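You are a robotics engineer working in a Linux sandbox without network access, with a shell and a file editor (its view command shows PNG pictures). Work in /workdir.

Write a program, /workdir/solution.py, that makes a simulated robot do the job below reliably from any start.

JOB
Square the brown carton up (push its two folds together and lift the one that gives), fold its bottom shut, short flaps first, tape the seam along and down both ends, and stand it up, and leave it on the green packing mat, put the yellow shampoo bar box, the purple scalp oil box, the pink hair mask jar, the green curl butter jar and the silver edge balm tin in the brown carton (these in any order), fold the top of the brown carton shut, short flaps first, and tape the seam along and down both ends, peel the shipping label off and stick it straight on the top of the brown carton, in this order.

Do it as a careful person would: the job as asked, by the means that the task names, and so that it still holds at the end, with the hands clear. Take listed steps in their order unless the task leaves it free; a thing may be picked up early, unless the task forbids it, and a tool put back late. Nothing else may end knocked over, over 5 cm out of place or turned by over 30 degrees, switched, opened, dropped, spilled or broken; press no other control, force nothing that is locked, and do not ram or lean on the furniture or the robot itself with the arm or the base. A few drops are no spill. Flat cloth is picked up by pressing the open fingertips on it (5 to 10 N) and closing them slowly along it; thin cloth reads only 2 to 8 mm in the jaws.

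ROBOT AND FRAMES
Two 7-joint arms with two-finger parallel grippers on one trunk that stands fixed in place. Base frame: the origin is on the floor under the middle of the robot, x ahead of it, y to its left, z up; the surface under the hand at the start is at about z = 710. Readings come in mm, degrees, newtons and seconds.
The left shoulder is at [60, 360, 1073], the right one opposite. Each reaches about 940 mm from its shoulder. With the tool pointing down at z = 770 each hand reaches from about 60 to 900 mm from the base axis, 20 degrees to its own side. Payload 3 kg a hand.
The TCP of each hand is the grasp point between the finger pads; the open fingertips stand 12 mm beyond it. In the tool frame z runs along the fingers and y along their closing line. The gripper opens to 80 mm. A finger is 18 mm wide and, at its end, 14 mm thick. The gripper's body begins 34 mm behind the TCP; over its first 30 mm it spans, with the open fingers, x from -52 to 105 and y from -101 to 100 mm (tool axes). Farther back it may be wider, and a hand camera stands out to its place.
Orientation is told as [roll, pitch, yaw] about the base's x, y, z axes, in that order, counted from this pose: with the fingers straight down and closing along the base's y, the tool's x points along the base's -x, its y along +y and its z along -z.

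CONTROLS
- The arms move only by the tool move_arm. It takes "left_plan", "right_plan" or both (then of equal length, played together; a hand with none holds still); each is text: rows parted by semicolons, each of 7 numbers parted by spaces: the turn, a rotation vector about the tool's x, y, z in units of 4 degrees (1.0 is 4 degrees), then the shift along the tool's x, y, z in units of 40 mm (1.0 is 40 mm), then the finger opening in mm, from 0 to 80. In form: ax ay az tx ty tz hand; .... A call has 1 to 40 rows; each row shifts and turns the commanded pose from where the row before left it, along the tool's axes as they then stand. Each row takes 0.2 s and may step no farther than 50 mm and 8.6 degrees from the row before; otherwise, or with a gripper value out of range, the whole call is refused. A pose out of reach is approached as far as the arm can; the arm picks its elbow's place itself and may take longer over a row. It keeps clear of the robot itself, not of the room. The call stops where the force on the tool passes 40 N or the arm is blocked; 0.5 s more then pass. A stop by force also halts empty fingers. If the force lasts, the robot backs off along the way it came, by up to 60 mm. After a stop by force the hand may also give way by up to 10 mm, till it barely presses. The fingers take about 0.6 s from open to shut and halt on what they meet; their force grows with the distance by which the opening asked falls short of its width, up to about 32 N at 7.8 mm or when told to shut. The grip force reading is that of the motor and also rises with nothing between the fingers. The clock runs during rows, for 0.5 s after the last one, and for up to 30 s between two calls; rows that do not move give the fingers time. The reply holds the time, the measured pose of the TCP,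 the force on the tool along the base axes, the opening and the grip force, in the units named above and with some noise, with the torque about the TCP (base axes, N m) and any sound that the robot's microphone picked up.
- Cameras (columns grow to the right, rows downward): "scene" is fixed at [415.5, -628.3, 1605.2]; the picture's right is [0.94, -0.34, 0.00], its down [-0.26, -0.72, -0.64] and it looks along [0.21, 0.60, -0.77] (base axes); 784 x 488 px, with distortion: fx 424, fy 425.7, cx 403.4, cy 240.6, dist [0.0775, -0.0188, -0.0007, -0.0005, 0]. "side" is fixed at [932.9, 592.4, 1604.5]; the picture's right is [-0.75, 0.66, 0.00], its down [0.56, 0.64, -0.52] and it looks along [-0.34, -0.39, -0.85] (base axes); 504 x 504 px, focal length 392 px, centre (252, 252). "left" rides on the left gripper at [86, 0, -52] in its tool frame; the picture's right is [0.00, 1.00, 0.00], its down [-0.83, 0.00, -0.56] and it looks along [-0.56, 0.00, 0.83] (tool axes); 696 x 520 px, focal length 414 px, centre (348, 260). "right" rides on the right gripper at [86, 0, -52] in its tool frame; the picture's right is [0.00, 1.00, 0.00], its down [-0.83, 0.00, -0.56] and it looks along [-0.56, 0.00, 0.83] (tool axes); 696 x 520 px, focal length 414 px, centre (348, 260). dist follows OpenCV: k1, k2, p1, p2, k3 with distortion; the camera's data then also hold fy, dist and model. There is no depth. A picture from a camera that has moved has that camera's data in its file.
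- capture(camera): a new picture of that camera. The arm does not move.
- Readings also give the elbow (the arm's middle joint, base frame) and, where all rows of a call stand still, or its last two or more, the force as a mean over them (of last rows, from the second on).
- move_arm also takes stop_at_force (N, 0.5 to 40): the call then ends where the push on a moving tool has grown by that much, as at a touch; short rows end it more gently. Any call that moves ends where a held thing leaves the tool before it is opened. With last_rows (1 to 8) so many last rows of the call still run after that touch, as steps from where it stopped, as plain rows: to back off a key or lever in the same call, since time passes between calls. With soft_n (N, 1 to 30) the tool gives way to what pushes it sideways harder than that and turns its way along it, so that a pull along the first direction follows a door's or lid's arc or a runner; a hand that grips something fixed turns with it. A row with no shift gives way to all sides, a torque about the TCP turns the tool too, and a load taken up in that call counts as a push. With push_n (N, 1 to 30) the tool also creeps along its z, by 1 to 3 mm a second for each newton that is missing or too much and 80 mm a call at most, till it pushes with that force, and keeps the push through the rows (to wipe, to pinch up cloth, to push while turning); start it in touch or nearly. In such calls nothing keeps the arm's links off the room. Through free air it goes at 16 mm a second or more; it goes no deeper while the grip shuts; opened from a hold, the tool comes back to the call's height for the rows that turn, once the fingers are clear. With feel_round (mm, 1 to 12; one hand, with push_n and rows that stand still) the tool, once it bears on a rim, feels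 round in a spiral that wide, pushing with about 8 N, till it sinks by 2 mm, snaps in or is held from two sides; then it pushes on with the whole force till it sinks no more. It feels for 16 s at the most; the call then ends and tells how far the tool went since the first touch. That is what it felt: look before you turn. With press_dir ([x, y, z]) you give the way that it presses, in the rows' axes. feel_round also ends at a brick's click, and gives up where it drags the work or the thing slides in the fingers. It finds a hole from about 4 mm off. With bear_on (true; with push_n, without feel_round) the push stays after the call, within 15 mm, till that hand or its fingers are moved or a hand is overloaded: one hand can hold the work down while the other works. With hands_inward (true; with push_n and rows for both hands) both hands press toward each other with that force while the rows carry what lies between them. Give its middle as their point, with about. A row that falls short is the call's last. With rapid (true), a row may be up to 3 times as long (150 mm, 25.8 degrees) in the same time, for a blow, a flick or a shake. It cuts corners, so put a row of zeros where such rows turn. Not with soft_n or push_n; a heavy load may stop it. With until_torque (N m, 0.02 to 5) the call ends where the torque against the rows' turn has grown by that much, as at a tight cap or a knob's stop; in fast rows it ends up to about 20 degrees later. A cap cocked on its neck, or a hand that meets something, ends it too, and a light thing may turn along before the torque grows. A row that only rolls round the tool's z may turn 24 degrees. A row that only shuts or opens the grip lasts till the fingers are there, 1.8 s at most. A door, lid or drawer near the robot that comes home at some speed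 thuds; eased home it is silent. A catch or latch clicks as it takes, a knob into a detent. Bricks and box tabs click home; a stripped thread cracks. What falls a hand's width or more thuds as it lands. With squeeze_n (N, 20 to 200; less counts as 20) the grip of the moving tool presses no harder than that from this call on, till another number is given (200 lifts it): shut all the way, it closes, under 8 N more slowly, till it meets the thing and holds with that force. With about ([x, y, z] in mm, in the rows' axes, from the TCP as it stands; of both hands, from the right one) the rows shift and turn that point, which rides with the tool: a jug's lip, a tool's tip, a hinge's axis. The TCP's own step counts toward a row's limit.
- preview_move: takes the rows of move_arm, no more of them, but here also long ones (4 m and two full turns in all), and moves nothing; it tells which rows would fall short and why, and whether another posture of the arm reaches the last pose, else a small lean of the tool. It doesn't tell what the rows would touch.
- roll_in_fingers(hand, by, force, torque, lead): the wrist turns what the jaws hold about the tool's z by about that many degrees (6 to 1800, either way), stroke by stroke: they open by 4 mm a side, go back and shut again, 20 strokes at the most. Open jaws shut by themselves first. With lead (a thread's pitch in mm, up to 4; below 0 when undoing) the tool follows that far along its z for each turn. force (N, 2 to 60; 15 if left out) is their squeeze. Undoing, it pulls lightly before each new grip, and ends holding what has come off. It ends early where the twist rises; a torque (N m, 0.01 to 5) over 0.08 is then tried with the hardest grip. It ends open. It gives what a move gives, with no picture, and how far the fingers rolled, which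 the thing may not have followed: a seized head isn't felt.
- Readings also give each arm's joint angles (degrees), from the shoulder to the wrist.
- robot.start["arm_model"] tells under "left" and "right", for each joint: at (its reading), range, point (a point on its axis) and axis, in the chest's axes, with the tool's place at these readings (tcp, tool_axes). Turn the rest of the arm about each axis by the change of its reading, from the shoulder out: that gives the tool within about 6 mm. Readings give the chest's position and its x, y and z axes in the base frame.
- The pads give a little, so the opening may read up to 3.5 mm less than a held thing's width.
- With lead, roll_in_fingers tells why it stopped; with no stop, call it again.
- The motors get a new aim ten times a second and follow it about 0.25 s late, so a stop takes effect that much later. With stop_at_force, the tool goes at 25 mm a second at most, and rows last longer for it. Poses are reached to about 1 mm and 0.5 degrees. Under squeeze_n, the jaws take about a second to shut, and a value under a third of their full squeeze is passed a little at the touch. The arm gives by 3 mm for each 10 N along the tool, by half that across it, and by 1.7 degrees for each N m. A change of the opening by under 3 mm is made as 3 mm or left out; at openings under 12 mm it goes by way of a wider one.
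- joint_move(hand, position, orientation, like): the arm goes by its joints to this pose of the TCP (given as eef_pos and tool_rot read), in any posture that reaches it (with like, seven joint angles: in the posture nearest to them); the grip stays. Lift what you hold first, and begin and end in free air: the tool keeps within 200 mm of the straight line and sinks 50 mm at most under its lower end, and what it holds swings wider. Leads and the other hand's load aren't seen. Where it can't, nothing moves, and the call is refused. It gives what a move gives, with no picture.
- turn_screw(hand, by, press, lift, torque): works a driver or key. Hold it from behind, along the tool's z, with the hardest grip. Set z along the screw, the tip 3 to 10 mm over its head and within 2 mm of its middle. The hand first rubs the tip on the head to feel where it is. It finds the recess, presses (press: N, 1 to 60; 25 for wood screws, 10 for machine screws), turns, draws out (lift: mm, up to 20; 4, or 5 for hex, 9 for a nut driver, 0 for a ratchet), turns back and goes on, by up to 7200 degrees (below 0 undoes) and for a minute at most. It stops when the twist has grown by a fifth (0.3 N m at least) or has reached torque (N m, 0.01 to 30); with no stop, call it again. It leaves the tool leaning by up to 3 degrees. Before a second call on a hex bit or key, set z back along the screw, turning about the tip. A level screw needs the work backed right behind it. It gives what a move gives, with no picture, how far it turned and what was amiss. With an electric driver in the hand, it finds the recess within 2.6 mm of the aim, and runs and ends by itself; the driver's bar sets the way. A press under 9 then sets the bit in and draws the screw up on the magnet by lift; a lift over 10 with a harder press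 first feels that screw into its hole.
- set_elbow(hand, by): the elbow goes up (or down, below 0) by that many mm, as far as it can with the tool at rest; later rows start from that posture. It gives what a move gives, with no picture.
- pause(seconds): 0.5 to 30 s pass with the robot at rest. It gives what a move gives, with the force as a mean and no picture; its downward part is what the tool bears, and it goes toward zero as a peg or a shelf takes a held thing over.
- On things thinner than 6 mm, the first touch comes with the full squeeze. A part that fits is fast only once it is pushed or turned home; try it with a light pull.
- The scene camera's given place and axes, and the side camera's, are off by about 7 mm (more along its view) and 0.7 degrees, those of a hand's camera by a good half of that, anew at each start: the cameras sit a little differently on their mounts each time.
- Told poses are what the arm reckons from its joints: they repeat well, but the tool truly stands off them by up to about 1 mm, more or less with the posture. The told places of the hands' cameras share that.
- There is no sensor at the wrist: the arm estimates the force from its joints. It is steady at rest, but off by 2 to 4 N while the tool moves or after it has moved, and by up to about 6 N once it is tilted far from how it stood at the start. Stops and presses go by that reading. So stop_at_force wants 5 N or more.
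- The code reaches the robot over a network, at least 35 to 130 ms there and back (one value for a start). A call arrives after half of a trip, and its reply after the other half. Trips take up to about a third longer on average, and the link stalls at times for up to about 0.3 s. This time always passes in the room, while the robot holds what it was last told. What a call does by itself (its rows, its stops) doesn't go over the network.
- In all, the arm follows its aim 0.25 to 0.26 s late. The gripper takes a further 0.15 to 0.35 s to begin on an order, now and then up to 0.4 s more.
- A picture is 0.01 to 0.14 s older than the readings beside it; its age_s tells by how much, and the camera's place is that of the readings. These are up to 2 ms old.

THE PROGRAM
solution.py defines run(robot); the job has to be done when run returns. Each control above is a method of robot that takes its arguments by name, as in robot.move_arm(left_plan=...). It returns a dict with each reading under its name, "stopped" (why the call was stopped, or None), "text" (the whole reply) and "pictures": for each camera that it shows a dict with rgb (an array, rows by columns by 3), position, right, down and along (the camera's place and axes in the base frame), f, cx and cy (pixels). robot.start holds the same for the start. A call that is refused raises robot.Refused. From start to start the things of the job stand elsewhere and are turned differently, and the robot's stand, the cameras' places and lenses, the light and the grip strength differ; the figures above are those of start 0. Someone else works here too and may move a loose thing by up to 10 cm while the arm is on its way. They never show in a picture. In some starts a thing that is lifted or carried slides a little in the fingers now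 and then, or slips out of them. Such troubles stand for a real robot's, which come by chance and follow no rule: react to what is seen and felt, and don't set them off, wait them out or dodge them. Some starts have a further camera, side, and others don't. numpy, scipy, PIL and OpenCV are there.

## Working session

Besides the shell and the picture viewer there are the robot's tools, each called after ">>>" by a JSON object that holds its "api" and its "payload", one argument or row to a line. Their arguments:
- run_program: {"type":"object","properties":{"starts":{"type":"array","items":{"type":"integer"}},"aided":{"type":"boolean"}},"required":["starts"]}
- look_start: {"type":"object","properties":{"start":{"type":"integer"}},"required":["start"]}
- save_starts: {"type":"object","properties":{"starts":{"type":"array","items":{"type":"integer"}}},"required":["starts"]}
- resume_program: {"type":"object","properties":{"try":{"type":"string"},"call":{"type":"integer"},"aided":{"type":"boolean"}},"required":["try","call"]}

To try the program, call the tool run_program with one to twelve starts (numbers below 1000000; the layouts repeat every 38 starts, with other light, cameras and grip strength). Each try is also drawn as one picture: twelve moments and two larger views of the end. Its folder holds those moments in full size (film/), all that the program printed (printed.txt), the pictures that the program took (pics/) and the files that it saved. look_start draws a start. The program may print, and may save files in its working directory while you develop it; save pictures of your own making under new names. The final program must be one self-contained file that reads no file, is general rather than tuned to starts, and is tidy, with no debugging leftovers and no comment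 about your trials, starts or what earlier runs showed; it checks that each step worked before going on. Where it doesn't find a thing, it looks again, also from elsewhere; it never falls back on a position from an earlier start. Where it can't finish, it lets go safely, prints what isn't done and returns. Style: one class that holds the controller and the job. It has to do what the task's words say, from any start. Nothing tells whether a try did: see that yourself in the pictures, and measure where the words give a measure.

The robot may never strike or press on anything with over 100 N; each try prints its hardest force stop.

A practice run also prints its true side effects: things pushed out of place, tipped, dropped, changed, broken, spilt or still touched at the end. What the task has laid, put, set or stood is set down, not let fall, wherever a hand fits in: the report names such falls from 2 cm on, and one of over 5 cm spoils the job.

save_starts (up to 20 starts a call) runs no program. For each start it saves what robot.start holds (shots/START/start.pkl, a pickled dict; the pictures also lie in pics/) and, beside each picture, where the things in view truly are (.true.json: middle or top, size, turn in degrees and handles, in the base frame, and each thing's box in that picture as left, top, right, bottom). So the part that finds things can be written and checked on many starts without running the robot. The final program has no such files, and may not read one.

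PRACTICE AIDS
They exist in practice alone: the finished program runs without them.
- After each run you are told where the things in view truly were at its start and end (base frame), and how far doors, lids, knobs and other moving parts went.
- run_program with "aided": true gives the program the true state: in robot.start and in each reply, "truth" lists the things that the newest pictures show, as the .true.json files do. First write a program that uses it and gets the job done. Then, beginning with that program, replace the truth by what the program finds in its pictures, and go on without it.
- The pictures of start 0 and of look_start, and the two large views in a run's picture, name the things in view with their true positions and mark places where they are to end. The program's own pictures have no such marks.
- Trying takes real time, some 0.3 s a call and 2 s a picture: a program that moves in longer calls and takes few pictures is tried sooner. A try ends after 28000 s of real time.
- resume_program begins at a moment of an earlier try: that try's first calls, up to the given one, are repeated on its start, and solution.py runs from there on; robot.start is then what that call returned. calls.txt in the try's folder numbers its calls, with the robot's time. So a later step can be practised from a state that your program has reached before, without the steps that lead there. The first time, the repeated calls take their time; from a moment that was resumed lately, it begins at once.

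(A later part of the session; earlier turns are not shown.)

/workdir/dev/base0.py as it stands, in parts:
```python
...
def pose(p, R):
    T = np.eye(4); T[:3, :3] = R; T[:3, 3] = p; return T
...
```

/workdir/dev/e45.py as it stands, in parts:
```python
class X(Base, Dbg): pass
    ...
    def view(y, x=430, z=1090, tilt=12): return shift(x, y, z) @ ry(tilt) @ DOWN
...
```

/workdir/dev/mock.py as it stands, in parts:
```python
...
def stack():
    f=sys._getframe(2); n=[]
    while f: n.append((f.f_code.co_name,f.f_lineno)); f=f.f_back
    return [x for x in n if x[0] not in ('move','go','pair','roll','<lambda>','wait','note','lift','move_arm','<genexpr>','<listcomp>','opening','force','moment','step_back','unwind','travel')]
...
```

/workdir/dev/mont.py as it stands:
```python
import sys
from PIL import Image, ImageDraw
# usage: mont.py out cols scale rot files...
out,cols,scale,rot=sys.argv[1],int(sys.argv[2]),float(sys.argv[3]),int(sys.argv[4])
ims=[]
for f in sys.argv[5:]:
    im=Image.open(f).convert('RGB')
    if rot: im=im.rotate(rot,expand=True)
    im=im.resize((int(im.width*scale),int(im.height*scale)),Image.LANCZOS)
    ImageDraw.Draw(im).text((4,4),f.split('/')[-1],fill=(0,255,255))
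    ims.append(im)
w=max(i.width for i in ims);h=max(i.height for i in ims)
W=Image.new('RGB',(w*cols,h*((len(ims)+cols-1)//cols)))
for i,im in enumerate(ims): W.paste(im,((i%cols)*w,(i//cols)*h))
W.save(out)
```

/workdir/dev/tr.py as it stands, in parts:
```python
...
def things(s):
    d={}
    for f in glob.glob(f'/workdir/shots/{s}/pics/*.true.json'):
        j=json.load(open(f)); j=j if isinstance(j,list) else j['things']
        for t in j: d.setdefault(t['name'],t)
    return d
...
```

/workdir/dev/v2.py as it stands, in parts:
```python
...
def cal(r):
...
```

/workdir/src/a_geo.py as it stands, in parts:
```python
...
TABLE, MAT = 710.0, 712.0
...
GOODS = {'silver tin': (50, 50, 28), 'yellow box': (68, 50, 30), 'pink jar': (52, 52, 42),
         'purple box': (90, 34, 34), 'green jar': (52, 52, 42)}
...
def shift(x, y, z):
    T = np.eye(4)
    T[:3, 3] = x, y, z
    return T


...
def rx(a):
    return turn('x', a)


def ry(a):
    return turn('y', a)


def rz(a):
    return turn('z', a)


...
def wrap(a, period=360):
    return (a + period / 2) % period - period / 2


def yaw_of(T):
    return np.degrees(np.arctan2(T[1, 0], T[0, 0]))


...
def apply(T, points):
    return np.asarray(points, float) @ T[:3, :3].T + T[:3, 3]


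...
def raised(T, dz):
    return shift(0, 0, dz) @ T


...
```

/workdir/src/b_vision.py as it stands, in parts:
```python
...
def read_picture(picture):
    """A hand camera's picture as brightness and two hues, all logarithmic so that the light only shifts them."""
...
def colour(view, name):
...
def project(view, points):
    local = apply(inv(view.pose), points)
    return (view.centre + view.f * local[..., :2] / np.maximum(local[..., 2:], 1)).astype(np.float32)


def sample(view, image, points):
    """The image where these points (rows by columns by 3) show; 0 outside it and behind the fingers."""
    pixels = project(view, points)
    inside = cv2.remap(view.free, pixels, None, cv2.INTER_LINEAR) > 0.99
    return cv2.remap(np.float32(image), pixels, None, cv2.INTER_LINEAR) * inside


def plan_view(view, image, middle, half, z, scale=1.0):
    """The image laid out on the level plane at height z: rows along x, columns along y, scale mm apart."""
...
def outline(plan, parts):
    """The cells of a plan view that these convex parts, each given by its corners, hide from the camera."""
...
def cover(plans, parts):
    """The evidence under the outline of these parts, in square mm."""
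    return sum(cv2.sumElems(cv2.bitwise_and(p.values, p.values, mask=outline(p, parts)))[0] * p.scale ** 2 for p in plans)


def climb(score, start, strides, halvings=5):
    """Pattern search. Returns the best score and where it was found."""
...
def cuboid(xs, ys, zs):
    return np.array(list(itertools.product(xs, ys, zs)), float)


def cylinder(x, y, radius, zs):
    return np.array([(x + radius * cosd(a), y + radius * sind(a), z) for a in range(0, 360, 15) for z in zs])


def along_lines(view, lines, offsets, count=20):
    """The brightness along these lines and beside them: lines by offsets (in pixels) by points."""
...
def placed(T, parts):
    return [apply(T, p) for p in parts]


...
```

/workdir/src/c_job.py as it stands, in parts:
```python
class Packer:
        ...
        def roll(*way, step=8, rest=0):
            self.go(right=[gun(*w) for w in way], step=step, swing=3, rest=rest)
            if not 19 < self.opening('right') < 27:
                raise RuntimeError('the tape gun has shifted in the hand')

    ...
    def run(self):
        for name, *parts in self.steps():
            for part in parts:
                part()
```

View /workdir/v/m.png

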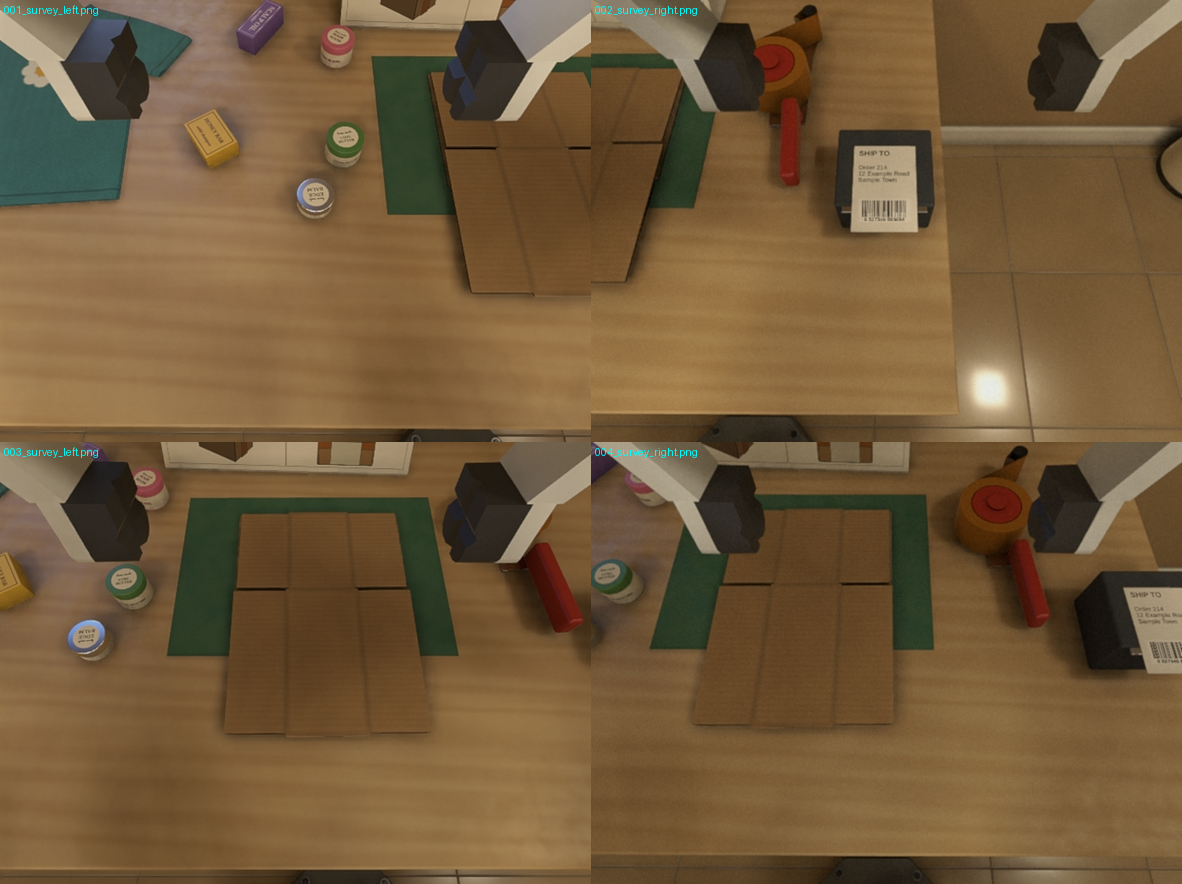

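```bash
cd /workdir && python dev/mont.py v/m.png 4 0.5 180 runs/{062_start1,067_start4,067_start6,064_start28}/*_gun_right.png runs/*/*_label_right.png; ls runs/*/*_label_right.png; python - <<'E'
import sys; sys.path.insert(0,'dev'); import tr, numpy as np
for k in range(0,38):
    T=tr.things(k); m=np.array(T['green packing mat']['top'][:2]); o=[]
    for n in ('red tape gun','shipping label'):
        t=T.get(n); o.append('%4.0f %4.0f y%4.0f'%(*(np.array(t['centre'][:2])-m),t['yaw']) if t else '-')
    P=np.array([T[n]['centre'][:2] for n in T if any(w in n for w in ('jar','tin','box'))])
    print(k,m.round(),o,(P-m).min(0).round(),(P-m).max(0).round(),P.max(0).round()) if k%3==0 else 0
print(list(T))
E
```

```text
runs/062_start0/061_label_right.png
runs/062_start1/061_label_right.png
runs/064_start20/063_label_right.png
runs/067_start6/063_label_right.png
runs/070_start33/005_label_right.png
runs/070_start6/005_label_right.png
0 [660.  55.] [' -40 -305 y   0', '  46 -472 y -95'] [-257.  156.] [260. 434.] [920. 489.]
3 [610. 105.] ['   5 -299 y  -8', ' -58 -472 y -92'] [-121.  240.] [145. 390.] [755. 495.]
6 [610.   5.] [' -44 -280 y  -1', '-107 -451 y -79'] [-200.  244.] [150. 445.] [760. 450.]
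9 [660. 105.] [' 117 -302 y  -3', ' -42 -469 y -90'] [-280.  168.] [234. 465.] [894. 570.]
12 [610.   5.] ['-', ' -16 -451 y -98'] [-269.  169.] [214. 451.] [824. 456.]
15 [610.  55.] ['-', '  24 -451 y -90'] [-219.  240.] [103. 451.] [713. 506.]
18 [660.  55.] ['  23 -281 y   1', '  75 -456 y-105'] [-243.  171.] [196. 411.] [856. 466.]
21 [610. -45.] ['  58 -306 y   0', '  12 -462 y -92'] [-244.   95.] [120. 373.] [730. 328.]
24 [610.   5.] ['-', ' -45 -461 y -78'] [-253.  229.] [ 74. 445.] [684. 450.]
27 [660. 155.] ['-', ' -68 -450 y -95'] [-220.  -72.] [135. 414.] [795. 569.]
30 [610. -45.] [' -41 -290 y  -1', '-145 -452 y -76'] [-271.  147.] [184. 440.] [794. 395.]
33 [610.  55.] ['-', '-119 -448 y-111'] [-167.  267.] [ 87. 442.] [697. 497.]
36 [610. 105.] [' -75 -291 y  -5', '  25 -456 y -81'] [-164.  249.] [106. 463.] [716. 568.]
['brown carton', 'green packing mat', 'yellow shampoo bar box', 'brown carton inside', 'purple scalp oil box', 'pink hair mask jar', 'green curl butter jar', 'silver edge balm tin', 'shipping label', 'brown carton left top flap', 'brown carton front top flap', 'red tape gun', 'brown carton back top flap', 'brown carton left wall', 'brown carton back wall', 'label feeder']
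```

View /workdir/v/m.png

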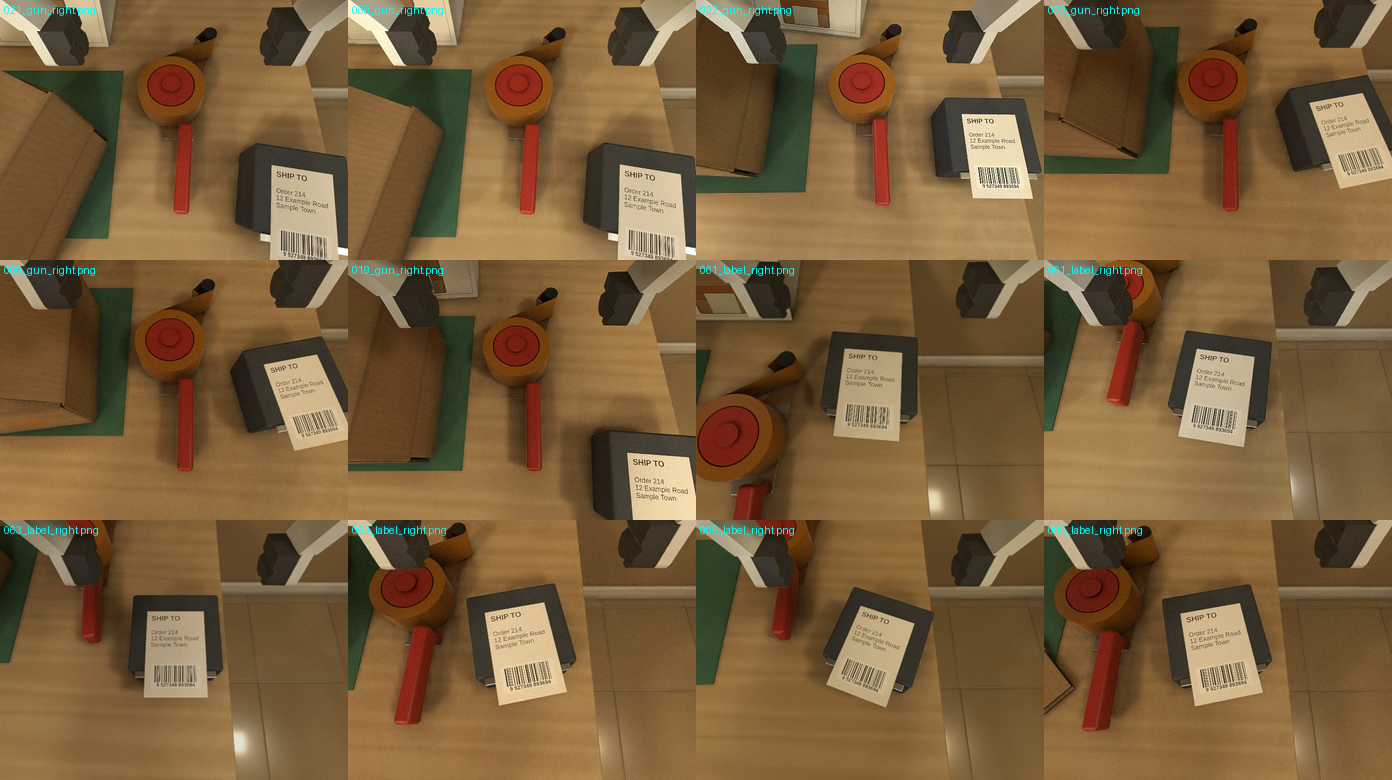

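```bash
cd /workdir && python dev/mont.py v/m.png 3 0.66 180 runs/{055_start0,062_start1,067_start4,067_start6,064_start8,067_start11,064_start19,064_start20,064_start28}/*_silver-tin_left.png; ls runs/*/*_silver-tin_left.png | wc -l
```

```text
10Traceback (most recent call last):
  File "/workdir/dev/mont.py", line 7, in <module>
    im=Image.open(f).convert('RGB')
       ~~~~~~~~~~^^^
    fp = builtins.open(filename, "rb")
FileNotFoundError: [Errno 2] No such file or directory: 'runs/055_start0/*_silver-tin_left.png'
```

View /workdir/v/m.png

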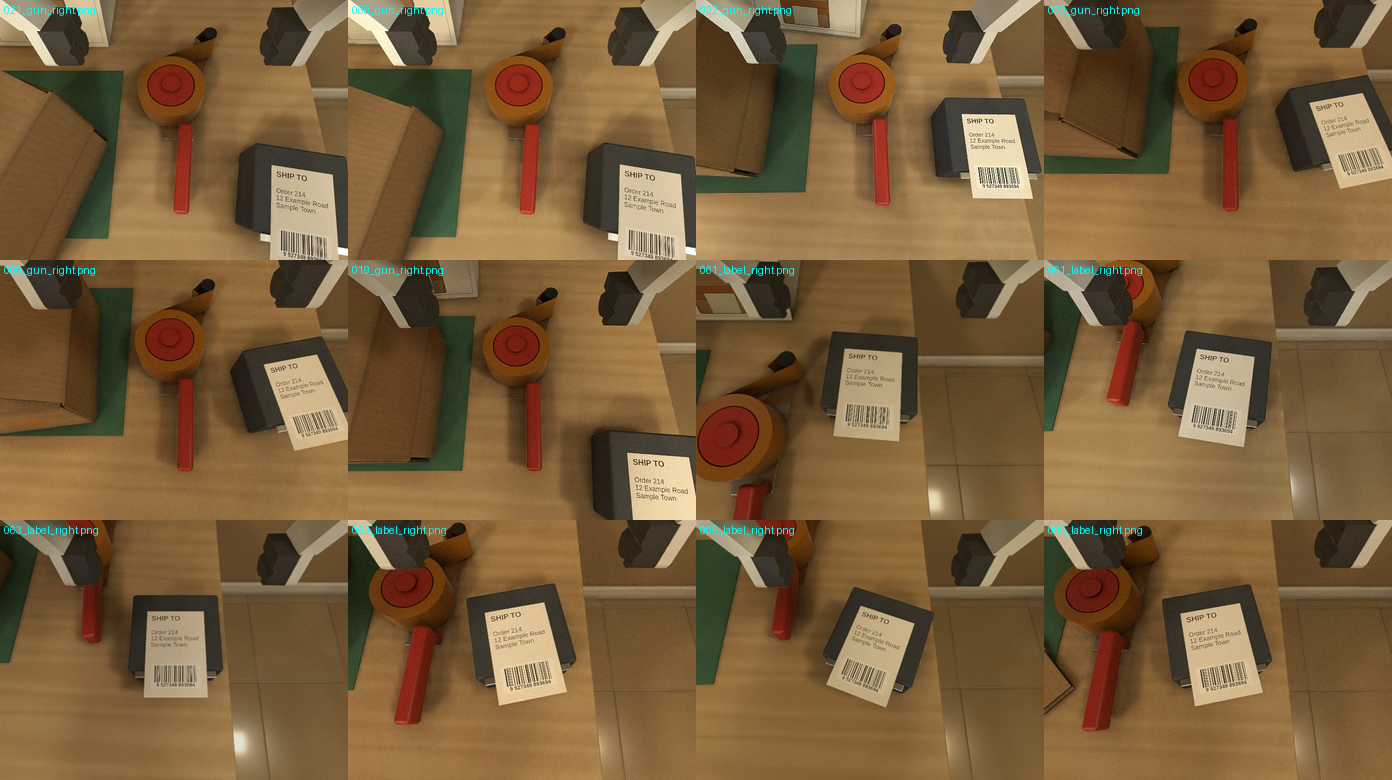

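```bash
cd /workdir && ls runs/*/*_silver-tin_left.png | tr '\n' ' '; python dev/mont.py v/m.png 3 0.66 180 $(ls runs/*/*_silver-tin_left.png | tail -9)
```

```text
runs/061_start0/028_silver-tin_left.png runs/061_start19/030_silver-tin_left.png runs/062_start0/029_silver-tin_left.png runs/062_start0/030_silver-tin_left.png runs/062_start1/030_silver-tin_left.png runs/064_start19/030_silver-tin_left.png runs/064_start20/031_silver-tin_left.png runs/064_start28/028_silver-tin_left.png runs/067_start11/028_silver-tin_left.png runs/067_start6/032_silver-tin_left.png 
```

View /workdir/v/m.png

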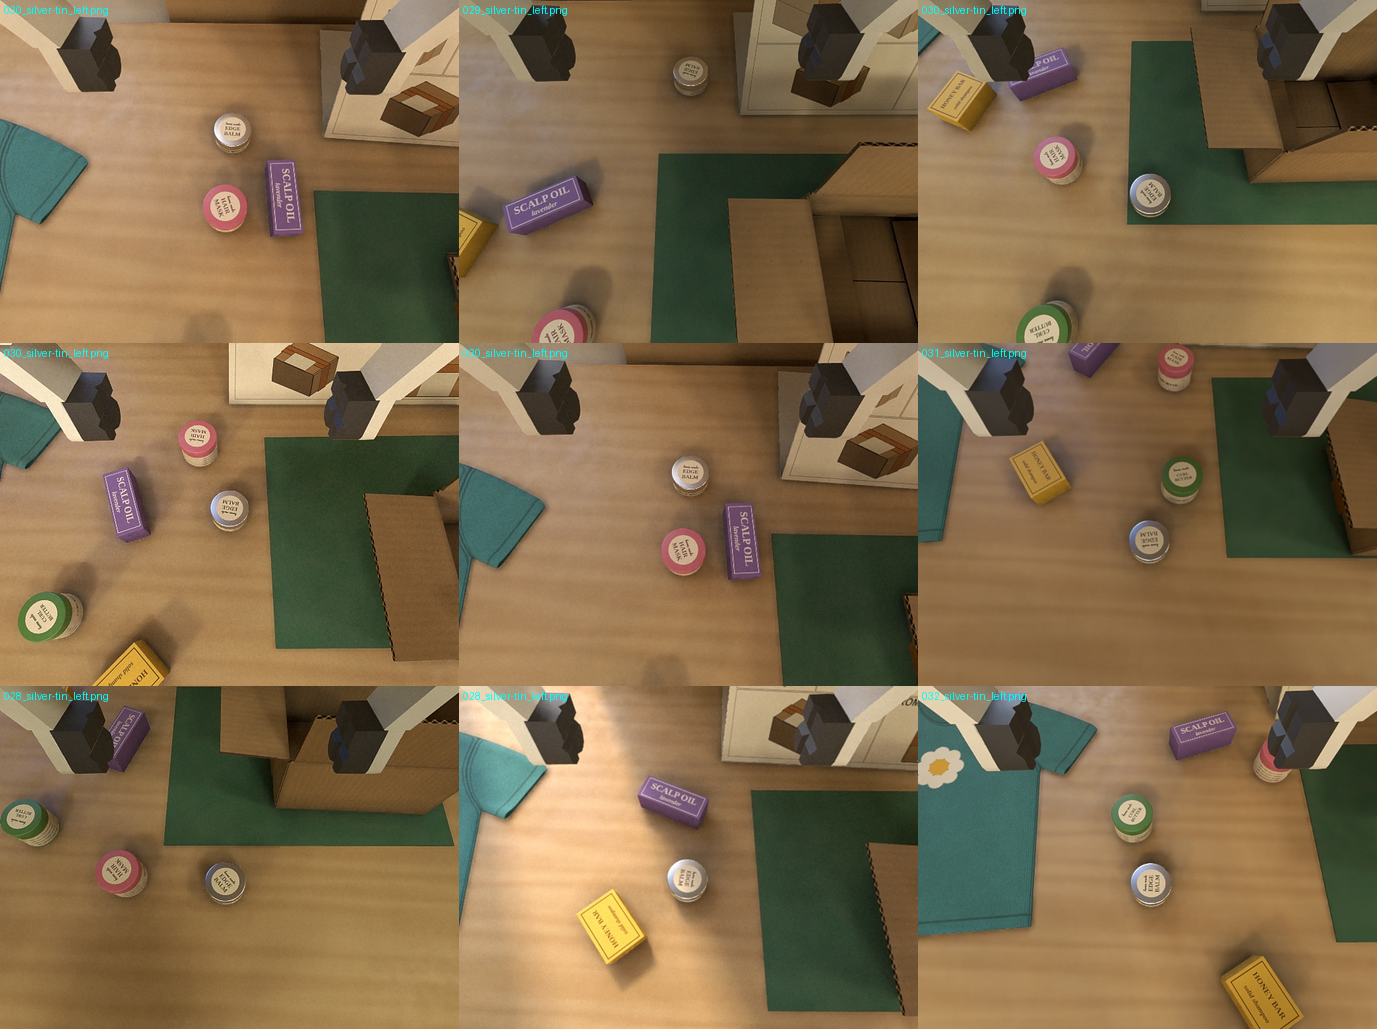

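```bash
cd /workdir && for r in 064_start28 064_start8 067_start33; do echo == $r; grep -n -B3 -A2 "left the tool" runs/$r/log.txt | sed 's/  */ /g' | cut -c1-330; done; python dev/mont.py v/m.png 3 0.9 0 runs/064_start28/*failed_side.png runs/064_start8/*failed_side.png runs/067_start33/*failed_side.png
```

```text
== 064_start28
208- 429 pick:726 [536,426,752] F[-1,0,0] M-0.02 o50.6 | [615,-244,1031] F[0,0,1] M-0.06 o80.0 C[568,-9,764] y87 t90 btf=-12 ftf=-14 ltf=-81 lw=87 rtf=-81 
209- 430 pick:727 [537,426,952] F[-1,-1,-2] M0.04 o50.6 | [614,-244,1030] F[1,-1,1] M-0.03 o80.0 C[568,-9,764] y87 t90 btf=-12 ftf=-14 ltf=-81 lw=87 rtf=-81 
210-MOVED green curl butter jar [540,426,931] [614,315,731] 0
211: 432 load:762 [603,267,984] F[0,1,0] M0.08 o0.0 | [615,-244,1031] F[0,-1,0] M-0.12 o80.0 C[568,-9,764] y87 t90 btf=-12 ftf=-14 ltf=-81 lw=87 rtf=-81 rw=87 heard: thud stopped in row 5 (left hand): the held thing left the tool; the commanded pose is now the measured one
212- q [-52,15,64,123,-18,53,22] [-4,5,12,120,16,54,-91]
213:FAILED a hand did not get where it was sent (stopped in row 5 (left hand): the held thing left the tool; the commanded pose is now the measured one)
== 064_start8
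87- 190 tape_seam:599 [637,94,905] F[-1,0,15] M0.15 o79.6 | [381,76,1000] F[-4,1,-5] M0.92 o22.3 C[598,-1,838] y0 t90 bbf=90 fbf=90 lbf=91 lw=87 rw=87 G[422,76,980] t89 heard: snap
88- 192 tape_seam:600 [637,94,905] F[-1,0,15] M0.13 o79.6 | [339,74,1020] F[-3,1,-3] M0.28 o22.1 C[598,0,838] y0 t90 bbf=90 fbf=90 lbf=91 lw=87 rw=87 G[380,75,999] t90 
89- 195 tape_seam:601 [636,294,1024] F[-1,1,0] M-0.21 o79.9 | [411,-96,1130] F[-2,1,-4] M0.39 o22.0 C[598,-1,838] y0 t90 bbf=90 fbf=90 lbf=91 rw=87 G[453,-95,1109] t90 
90: 198 put_gun_back:535 [636,294,1024] F[0,2,1] M0.1 o79.9 | [550,-153,946] F[-1,0,1] M-0.11 o0.0 C[598,-1,838] y0 t90 bbf=90 fbf=90 lbf=91 G[566,-167,765] t23 stopped in row 14 (right hand): the held thing left the tool; the commanded pose is now the measured one
91- q [-24,9,25,116,25,57,-103] [-4,9,27,128,-3,46,25]
92:FAILED a hand did not get where it was sent (stopped in row 14 (right hand): the held thing left the tool; the commanded pose is now the measured one)
== 067_start33
73- 156 take_gun:528 [570,211,1030] F[1,1,0] M0.02 o80.1 | [627,-253,808] F[0,1,0] M-0.02 o49.5 C[597,-103,838] y0 t90 bbf=51 fbf=51 ftf=2 rbf=90 rw=87 
74- 158 take_gun:529 [570,211,1030] F[0,1,0] M-0.05 o80.1 | [646,-255,740] F[1,-1,0] M0.12 o49.5 C[597,-103,838] y0 t90 bbf=51 fbf=51 ftf=2 
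75- 160 take_gun:530 [570,211,1030] F[0,1,0] M-0.04 o80.1 | [646,-255,740] F[1,-1,0] M0.14 o21.9 C[597,-103,838] y0 t90 bbf=51 fbf=51 ftf=2 
76: 161 take_gun:531 [570,211,1030] F[0,1,0] M-0.05 o80.1 | [646,-255,780] F[-1,0,-1] M-0.18 o0.0 C[597,-103,838] y0 t90 bbf=51 fbf=51 ftf=2 rw=87 stopped in row 3 (right hand): the held thing left the tool; the commanded pose is now the measured one
77- q [-24,-2,36,128,19,52,-88] [29,36,-14,124,30,6,-9]
78:FAILED a hand did not get where it was sent (stopped in row 3 (right hand): the held thing left the tool; the commanded pose is now the measured one)
```

View /workdir/v/m.png

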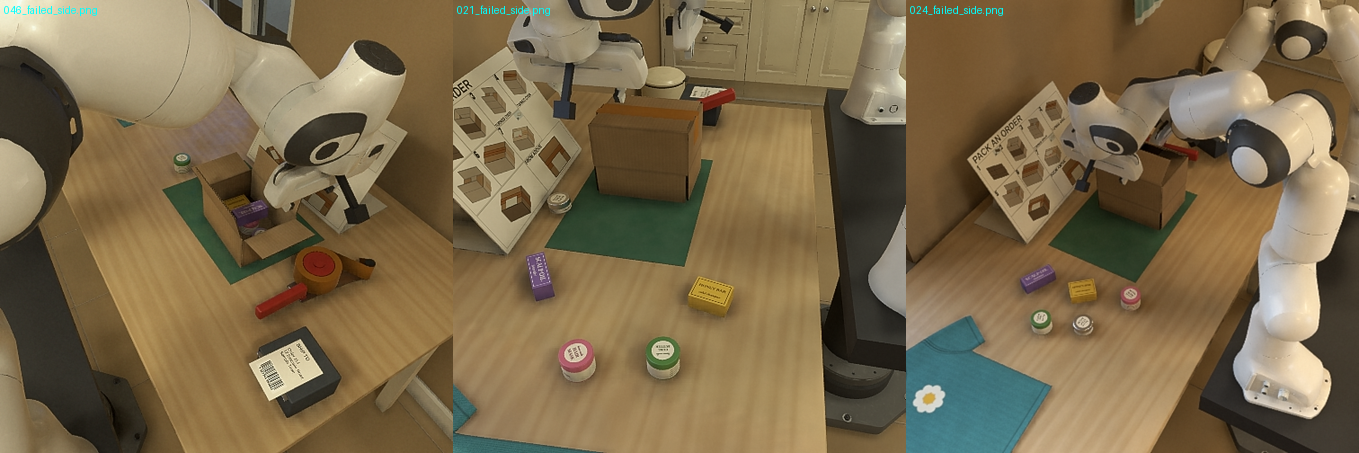

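```bash
cd /workdir && cat > dev/lib.py <<'E'
exec(open('/workdir/src/a_geo.py').read()); exec(open('/workdir/src/b_vision.py').read())
import sys, time, pickle, os; sys.path.insert(0,'/workdir/dev'); import ds, tr
exec(open('/workdir/dev/v1.py').read().split("\nif __name__")[0].split('\n',2)[2])
exec(open('/workdir/dev/v2.py').read().split("\nif __name__")[0].split('\n',1)[1])
NAMES = {'silver tin': 'silver edge balm tin', 'yellow box': 'yellow shampoo bar box', 'pink jar': 'pink hair mask jar', 'purple box': 'purple scalp oil box', 'green jar': 'green curl butter jar'}
def load(r):
    f='/workdir/v/cal_%s.pkl'%r
    if not os.path.exists(f):
        D,mat,tm,mounts,_=cal(r); pickle.dump((mat,mounts),open(f,'wb'))
    mat,mounts=pickle.load(open(f,'rb')); D=ds.run(r)
    for d in D: d['v']=read_picture(d['pic']); d['v'].pose=d['v'].told@mounts[d['hand']]
    return D,mat
def rgbplan(d,T,half,scale=0.5):
    g=np.moveaxis(np.indices((int(2*half[0]/scale),int(2*half[1]/scale))),0,2)*scale-np.array(half)
    P=apply(T,np.dstack([-g,np.zeros(g.shape[:2])]))
    return cv2.remap(np.ascontiguousarray(d['pic']['rgb'][:,:,::-1]),project(d['v'],P),None,cv2.INTER_CUBIC)
f1=lambda v:' '.join('%.1f'%x for x in np.ravel(v))
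E
cat > dev/w1.py <<'E'
exec(open('/workdir/dev/lib.py').read())
D,mat=load('067_start6'); ims=[]
def grid(im,half,scale=0.5):
    for x in range(-int(half[0])//20*20,int(half[0]),20):
        r=int((half[0]-x)/scale); cv2.line(im,(0,r),(8,r),(255,255,0)); cv2.putText(im,str(x),(10,r+4),0,0.35,(255,255,0))
    for y in range(-int(half[1])//20*20,int(half[1]),20):
        c=int((half[1]-y)/scale); cv2.line(im,(c,0),(c,8),(255,255,0)); cv2.putText(im,str(y),(c-10,20),0,0.35,(255,255,0))
    return im
d=[d for d in D if d['tag']=='gun'][0]; t=d['T']['red tape gun']; print(t)
for z in (754,765): ims.append(grid(rgbplan(d,shift(*t['centre'][:2],z)@rz(t['yaw']),(170,90)),(170,90)))
d=[d for d in D if d['tag']=='label'][0]; t=d['T']['shipping label']; print(t,d['T'].get('label feeder'))
ims.append(grid(rgbplan(d,shift(*t['centre'][:2],785)@rz(t['yaw']+90),(170,90)),(170,90)))
col=[]
for n in GOODS:
    d=[d for d in D if d['tag']==n.replace(' ','-')][0]; t=d['T'][NAMES[n]]; print(t)
    col.append(rgbplan(d,shift(*t['centre'][:2],TABLE+GOODS[n][2])@rz(t['yaw']+90),(34,60)))
ims.append(np.vstack(col))
cv2.imwrite('/workdir/v/m.png',np.hstack(ims))
E
python dev/w1.py
```

```text
{'name': 'red tape gun', 'centre': [566.0, -275.0, 739.0], 'size': [307.0, 125.0, 58.0], 'yaw': -1.0, 'tilt': 0, 'foot_top_z': [710.0, 768.0], 'handles': [[472.0, -291.0, 739.0]]}
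{'name': 'shipping label', 'centre': [503.0, -446.0, 785.0], 'size': [76.0, 114.0, 0.0], 'yaw': -79.0, 'tilt': 0, 'foot_top_z': [784.0, 786.0]} {'name': 'label feeder', 'centre': [529.0, -441.0, 747.0], 'size': [120.0, 118.0, 75.0], 'yaw': -79.0, 'tilt': 0, 'foot_top_z': [710.0, 785.0]}
{'name': 'silver edge balm tin', 'centre': [534.0, 427.0, 724.0], 'size': [50.0, 50.0, 28.0], 'yaw': -2.0, 'tilt': 0, 'foot_top_z': [710.0, 738.0]}
{'name': 'yellow shampoo bar box', 'centre': [410.0, 311.0, 725.0], 'size': [68.0, 50.0, 30.0], 'yaw': -150.0, 'tilt': 0, 'foot_top_z': [710.0, 740.0]}
{'name': 'pink hair mask jar', 'centre': [713.0, 249.0, 731.0], 'size': [52.0, 52.0, 42.0], 'yaw': -4.0, 'tilt': 0, 'foot_top_z': [710.0, 752.0]}
{'name': 'purple scalp oil box', 'centre': [760.0, 350.0, 727.0], 'size': [90.0, 34.0, 34.0], 'yaw': -71.0, 'tilt': 0, 'foot_top_z': [710.0, 744.0]}
{'name': 'green curl butter jar', 'centre': [621.0, 450.0, 731.0], 'size': [52.0, 52.0, 42.0], 'yaw': -30.0, 'tilt': 0, 'foot_top_z': [710.0, 752.0]}
```

View /workdir/v/m.png

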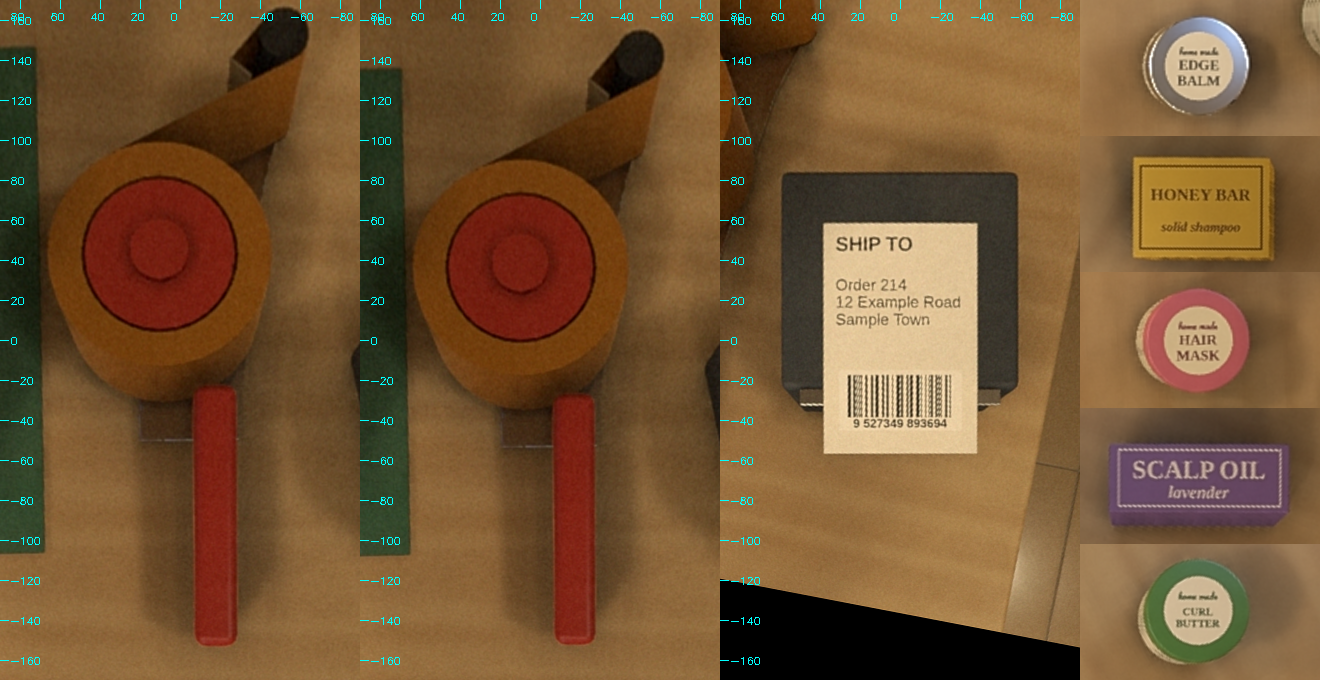

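```bash
cd /workdir && cat >> src/b_vision.py <<'E'


# ---------------------------------------------------------------------- the tape gun, the label and the goods


def mean_under(plan, values, points, hole=None):
    """For each cell: the mean of the values under this convex outline, less a hole, with its origin at the cell."""
    reach = int(np.abs(points[:, :2]).max() / plan.scale) + 1
    kernel = np.zeros((2 * reach + 1,) * 2, np.uint8)
    for corners, fill in ((points, 1), (hole, 0)):
        if corners is not None:
            cv2.fillConvexPoly(kernel, cv2.convexHull(np.int32((corners[:, 1::-1] / plan.scale + reach) * 16)), fill, shift=4)
    return cv2.filter2D(np.float32(values), -1, np.float32(kernel) / kernel.sum(), borderType=cv2.BORDER_CONSTANT)


def disc(radius):
    return cylinder(0, 0, radius, (0,))


def peak(plan, score):
    cell = np.unravel_index(score.argmax(), score.shape)
    return float(score[cell]), plan.grid[cell]


def resting(x, y, yaw, roll=0.0, pitch=0.0):
    """The tape gun with the middle of its roll over this point and its lowest point on the table."""
    T = shift(x, y, 0) @ rz(yaw) @ ry(pitch) @ rx(roll) @ shift(-35, -9, 0)
    return raised(T, TABLE - apply(T, GUN_BULK)[:, 2].min())


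def find_gun(views, middle, half, tilted=False):
    """The share of the gun's red parts that shows as it should, and the gun's place."""
    def score(plans):
        return lambda p: cover(plans, placed(resting(*p), GUN_RED)) - 0.1 * (p[3:] ** 2).sum() * len(plans)

    reds = [colour(v, 'red') for v in views]
    rough = [plan_view(v, red, middle, half, 760, 3.0) for v, red in zip(views, reds)]
    _, hub = peak(rough[0], sum(mean_under(p, np.maximum(p.values, 0), disc(36)) for p in rough))
    fine = [plan_view(v, red, hub, 240, 750) for v, red in zip(views, reds)]
    strides = np.array([8, 8, 8, 8 * tilted, 8 * tilted])
    tries = [climb(score(rough), (*hub, yaw, 0, 0), 2 * strides, 2) for yaw in range(0, 360, 30)]
    _, p = climb(score(fine), max(tries, key=lambda t: t[0])[1], strides / 2, 4)
    shares = [[(plan.values[outline(plan, [part]) > 0] > 0).mean() if outline(plan, [part]).any() else 0
               for part in placed(resting(*p), GUN_RED)] for plan in fine]
    return np.min(shares, 1).max(), resting(*p)


def rectangle(xs, ys):
    return cuboid(xs, ys, (0,))[[0, 1, 3, 2]]


def sides_of(corners):
    return np.stack([corners, np.roll(corners, 1, 0)], 1)


def fit_label(view, place):
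    """How much brighter the label is than what lies around it, edge by edge, and the place where that is most."""
    def steps(p):
        edges = apply(shift(*p[:2], place[2, 3]) @ rz(p[2]), sides_of(rectangle((-57, 57), (-38, 38))))
        light = along_lines(view, edges, (-2, -1, 1, 2))
        return np.nan_to_num(np.clip(light[:, :2].mean(1) - light[:, 2:].mean(1), -0.8, 0.8)).mean(1)

    _, p = climb(lambda p: steps(p).sum(), (*place[:2, 3], yaw_of(place)), (4, 4, 4), 5)
    return steps(p), shift(*p[:2], place[2, 3]) @ rz(p[2])


def find_label(view, middle, half):
    """How plainly a bright label shows on the dark feeder, and its place."""
    plan = plan_view(view, view.light, middle, half, FEEDER_TOP, 3.0)
    light = np.where(plan.values > 0, plan.values, np.median(plan.values[plan.values > 0]) if plan.values.any() else 0)
    margins = [rectangle((-20, 80), (43, 55)), rectangle((-20, 80), (-55, -43)), rectangle((62, 80), (-55, 55))]
    found = []
    for yaw in range(-180, 180, 6):
        label, *around = (mean_under(plan, light, apply(rz(yaw), r)) for r in [rectangle((-54, 54), (-35, 35))] + margins)
        found.append((*peak(plan, label - np.max(around, 0)), yaw))
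    contrast, spot, yaw = max(found, key=lambda f: f[0])
    return contrast, fit_label(view, shift(*spot, FEEDER_TOP) @ rz(yaw))[1]


def find_box(view, name, middle, half, floor=TABLE):
    """How well the best outline of this box matches its colour (up to 1), the middle of its top, and its size as it lies."""
    evidence = cv2.morphologyEx(colour(view, name.split()[0]), cv2.MORPH_CLOSE, np.ones((7, 7)))
    rough = plan_view(view, evidence, middle, half, floor + 25, 3.0)
    _, spot = peak(rough, mean_under(rough, np.maximum(rough.values, 0), disc(26)))
    plan = plan_view(view, evidence, spot, 90, floor + 25)
    fits = []
    for size in {s for s in itertools.permutations(GOODS[name]) if s[0] >= s[1]}:
        def parts(p):
            return placed(shift(*p[:2], floor) @ rz(p[2]), [cuboid(*np.outer(size[:2], (-0.5, 0.5)), (0, size[2]))])

        tries = [climb(lambda p: cover([plan], parts(p)), (*spot, yaw), (8, 8, 16), 5) for yaw in (0, 60, 120)]
        score, p = max(tries, key=lambda t: t[0])
        match = score / max(outline(plan, parts(p)).sum(), (plan.values > 0).sum(), 1)
        fits.append((match - 0.06 * (size != GOODS[name]), shift(*p[:2], floor + size[2]) @ rz(p[2]), size))
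    return max(fits, key=lambda f: f[0])


def find_lid(view, name, middle, half, floor=TABLE):
    """How plainly the lid of this jar or tin shows (up to 1), the middle of its top, and its size."""
    size = GOODS[name]
    plan = plan_view(view, view.free, middle, half, floor + size[2])
    points = np.dstack([plan.grid, np.full(plan.values.shape, plan.z)])
    light, warmth, tint = (sample(view, image, points) for image in (view.light, view.warmth, view.tint))
    seen = cv2.erode(plan.values, np.ones((5, 5))) > 0.99
    slopes = [(cv2.Sobel(c, -1, 0, 1) + 1j * cv2.Sobel(c, -1, 1, 0)) / 8 * seen for c in (light, warmth, tint)]
    edges = sum(s ** 2 for s in slopes) / (sum(np.abs(s) ** 2 for s in slopes) + 0.02 ** 2)
    around = np.arange(-30, 31)[:, None] + 1j * np.arange(-30, 31)

    def circle(radius):
        kernel = np.maximum(1 - np.abs(np.abs(around) - radius) / 1.5, 0) * np.exp(2j * np.angle(around))
        kernel /= np.abs(kernel).sum()
        return sum(cv2.filter2D(np.float32(part(edges)), -1, np.float32(part(kernel))) for part in (np.real, np.imag))

    rims = {n: mean_under(plan, sample(view, colour(view, n) > 0, points), disc(24), disc(19)) for n in ('pink', 'green')}
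    rim = rims.get(name.split()[0], 1 - sum(rims.values()))
    print_on_it = np.minimum(mean_under(plan, np.abs(slopes[0]), disc(11)) / 0.025, 1)
    score, spot = peak(plan, (circle(17) + circle(size[0] / 2 - 0.5)) / 2 * np.clip(1.5 * rim - 0.2, 0, 1) * print_on_it)
    return score, shift(*spot, plan.z), size
E
cat >> src/a_geo.py <<'E'
FEEDER_TOP = 785.0
E
python - <<'E'
import re
p='/workdir/src/b_vision.py'; s=open(p).read()
s=s.replace('''def mean_under(''','''GUN_RED = [cuboid((-153, -24), (-28, -6), (-15, 15)), cylinder(35, 9, 37, (27,))]
GUN_BULK = np.vstack([GUN_RED[0], cylinder(35, 9, 54, (-29, 29)), cylinder(142, -52, 12, (-29, 29))])


def mean_under(''',1)
open(p,'w').write(s)
E
cat > dev/w2.py <<'E'
exec(open('/workdir/dev/lib.py').read())
for r in '062_start0 062_start1 067_start4 067_start6 064_start8 067_start11 064_start19 064_start20 064_start28 067_start33'.split():
    D,mat=load(r); o=[]
    for d in D:
        t0=time.time()
        if d['tag'] in('gun',) or d['tag']=='survey' and d['hand']=='right' and d['v'].pose[1,3]<-200:
            t=d['T'].get('red tape gun')
            if t:
                sh,G=find_gun([d['v']],mat+[0,-350],300); o.append('G%s %.2f %s'%(d['tag'][0],sh,f1([*(G[:2,3]-t['centre'][:2]),wrap(yaw_of(G)-t['yaw'])])))
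        if d['tag'] in('label',) or d['tag']=='survey' and d['hand']=='right' and d['v'].pose[1,3]<-200:
            t=d['T'].get('shipping label')
            if t:
                sh,G=find_label(d['v'],mat+[0,-450],300); o.append('L%s %.2f %s'%(d['tag'][0],sh,f1([*(G[:2,3]-t['centre'][:2]),wrap(yaw_of(G)-t['yaw']-90)])))
    print(r,' | '.join(o)); o=[]
    for d in D:
        n=d['tag'].replace('-',' ')
        if n in GOODS and NAMES[n] in d['T']:
            t=d['T'][NAMES[n]]; sc,G,size=(find_box if 'box' in n else find_lid)(d['v'],n,t['centre'],200)
            o.append('%s %.2f %s %s'%(n[:3],sc,f1([*(G[:2,3]-t['centre'][:2])]+[wrap(yaw_of(G)-t['yaw'],180)]*('box' in n)),'' if size==GOODS[n] else size))
    print('   ',' | '.join(o))
E
time python dev/w2.py
```

```text
062_start0 Gs 0.76 1.9 -0.5 0.0 | Ls 2.74 -327.5 302.6 147.4 | Gg 0.93 0.4 -0.5 0.0 | Gg 0.92 0.9 -0.0 0.0 | Ll 2.56 -328.1 298.2 143.0
    sil 0.87 -1.0 1.0  | sil 0.94 1.0 1.0  | yel 0.96 -1.0 0.5 0.0  | pin 0.98 0.0 1.0  | pur 0.96 1.2 1.0 0.0  | gre 0.98 0.0 1.0 
062_start1 Ls 2.65 -175.8 279.6 146.1 | Gg 0.93 -0.2 -0.4 0.5 | Gg 0.93 -0.2 -0.5 0.2 | Ll 2.70 -172.7 278.2 147.0
    sil 0.94 1.0 -1.0  | yel 0.96 0.8 -0.5 1.0  | pin 0.95 0.0 0.0  | pur 0.94 1.2 0.2 0.0  | gre 0.98 1.0 -1.0 
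067_start4 Gs 0.89 0.4 -0.5 0.2 | Ls 2.86 366.0 288.6 51.0 | Gg 0.92 0.4 -0.5 0.2
    
067_start6 Gs 0.85 1.3 -0.0 0.5 | Ls 2.85 -171.0 277.9 131.0 | Gg 0.94 1.3 0.4 1.0 | Gg 0.92 1.0 0.7 0.0 | Ll 2.70 -175.2 277.4 127.0
    sil 0.95 -1.0 1.0  | yel 0.97 -1.2 1.0 0.0  | pin 0.99 -1.0 0.0  | pur 0.94 -0.5 1.2 -0.0  | gre 0.98 -1.0 1.0 
064_start8 Ls 2.71 -178.4 -277.6 -136.0 | Gg 0.91 1.2 -0.7 0.0
    
067_start11 Ls 2.67 -218.0 301.8 136.0 | Gg 0.93 0.1 0.4 0.5
    sil 0.90 -1.0 1.0  | yel 0.97 0.0 -0.5 0.0 
064_start19 Gs 0.84 1.7 0.4 0.5 | Ls 2.96 -289.4 260.2 138.5 | Gg 0.94 0.9 -0.6 0.0
    sil 0.89 1.0 0.0  | yel 0.97 -1.5 0.2 0.0 
064_start20 Ls 2.63 -137.3 292.5 138.0 | Gg 0.87 0.4 0.4 1.0 | Gg 0.87 -0.2 0.2 0.5 | Ll 2.64 -133.2 295.2 138.0
    sil 0.91 0.0 1.0  | yel 0.96 -0.2 0.0 1.0  | pin 0.94 -1.0 1.0  | pur 0.92 1.5 1.5 0.0  | pur 0.95 0.0 1.2 0.0  | gre 0.98 -1.0 1.0 
064_start28 Ls 2.76 -99.8 282.7 143.0 | Gg 0.90 2.4 -0.6 0.0
    sil 0.92 0.0 0.0  | yel 0.97 0.0 -1.2 0.0  | pin 0.98 0.0 -1.0  | pur 0.89 0.8 -1.0 1.0  | gre 0.98 1.0 -1.0 
067_start33 Ls 2.78 -153.2 285.7 158.2 | Gg 0.91 0.3 -0.4 1.0
    
real	0m35.220s
user	0m35.026s
sys	0m1.445s
```

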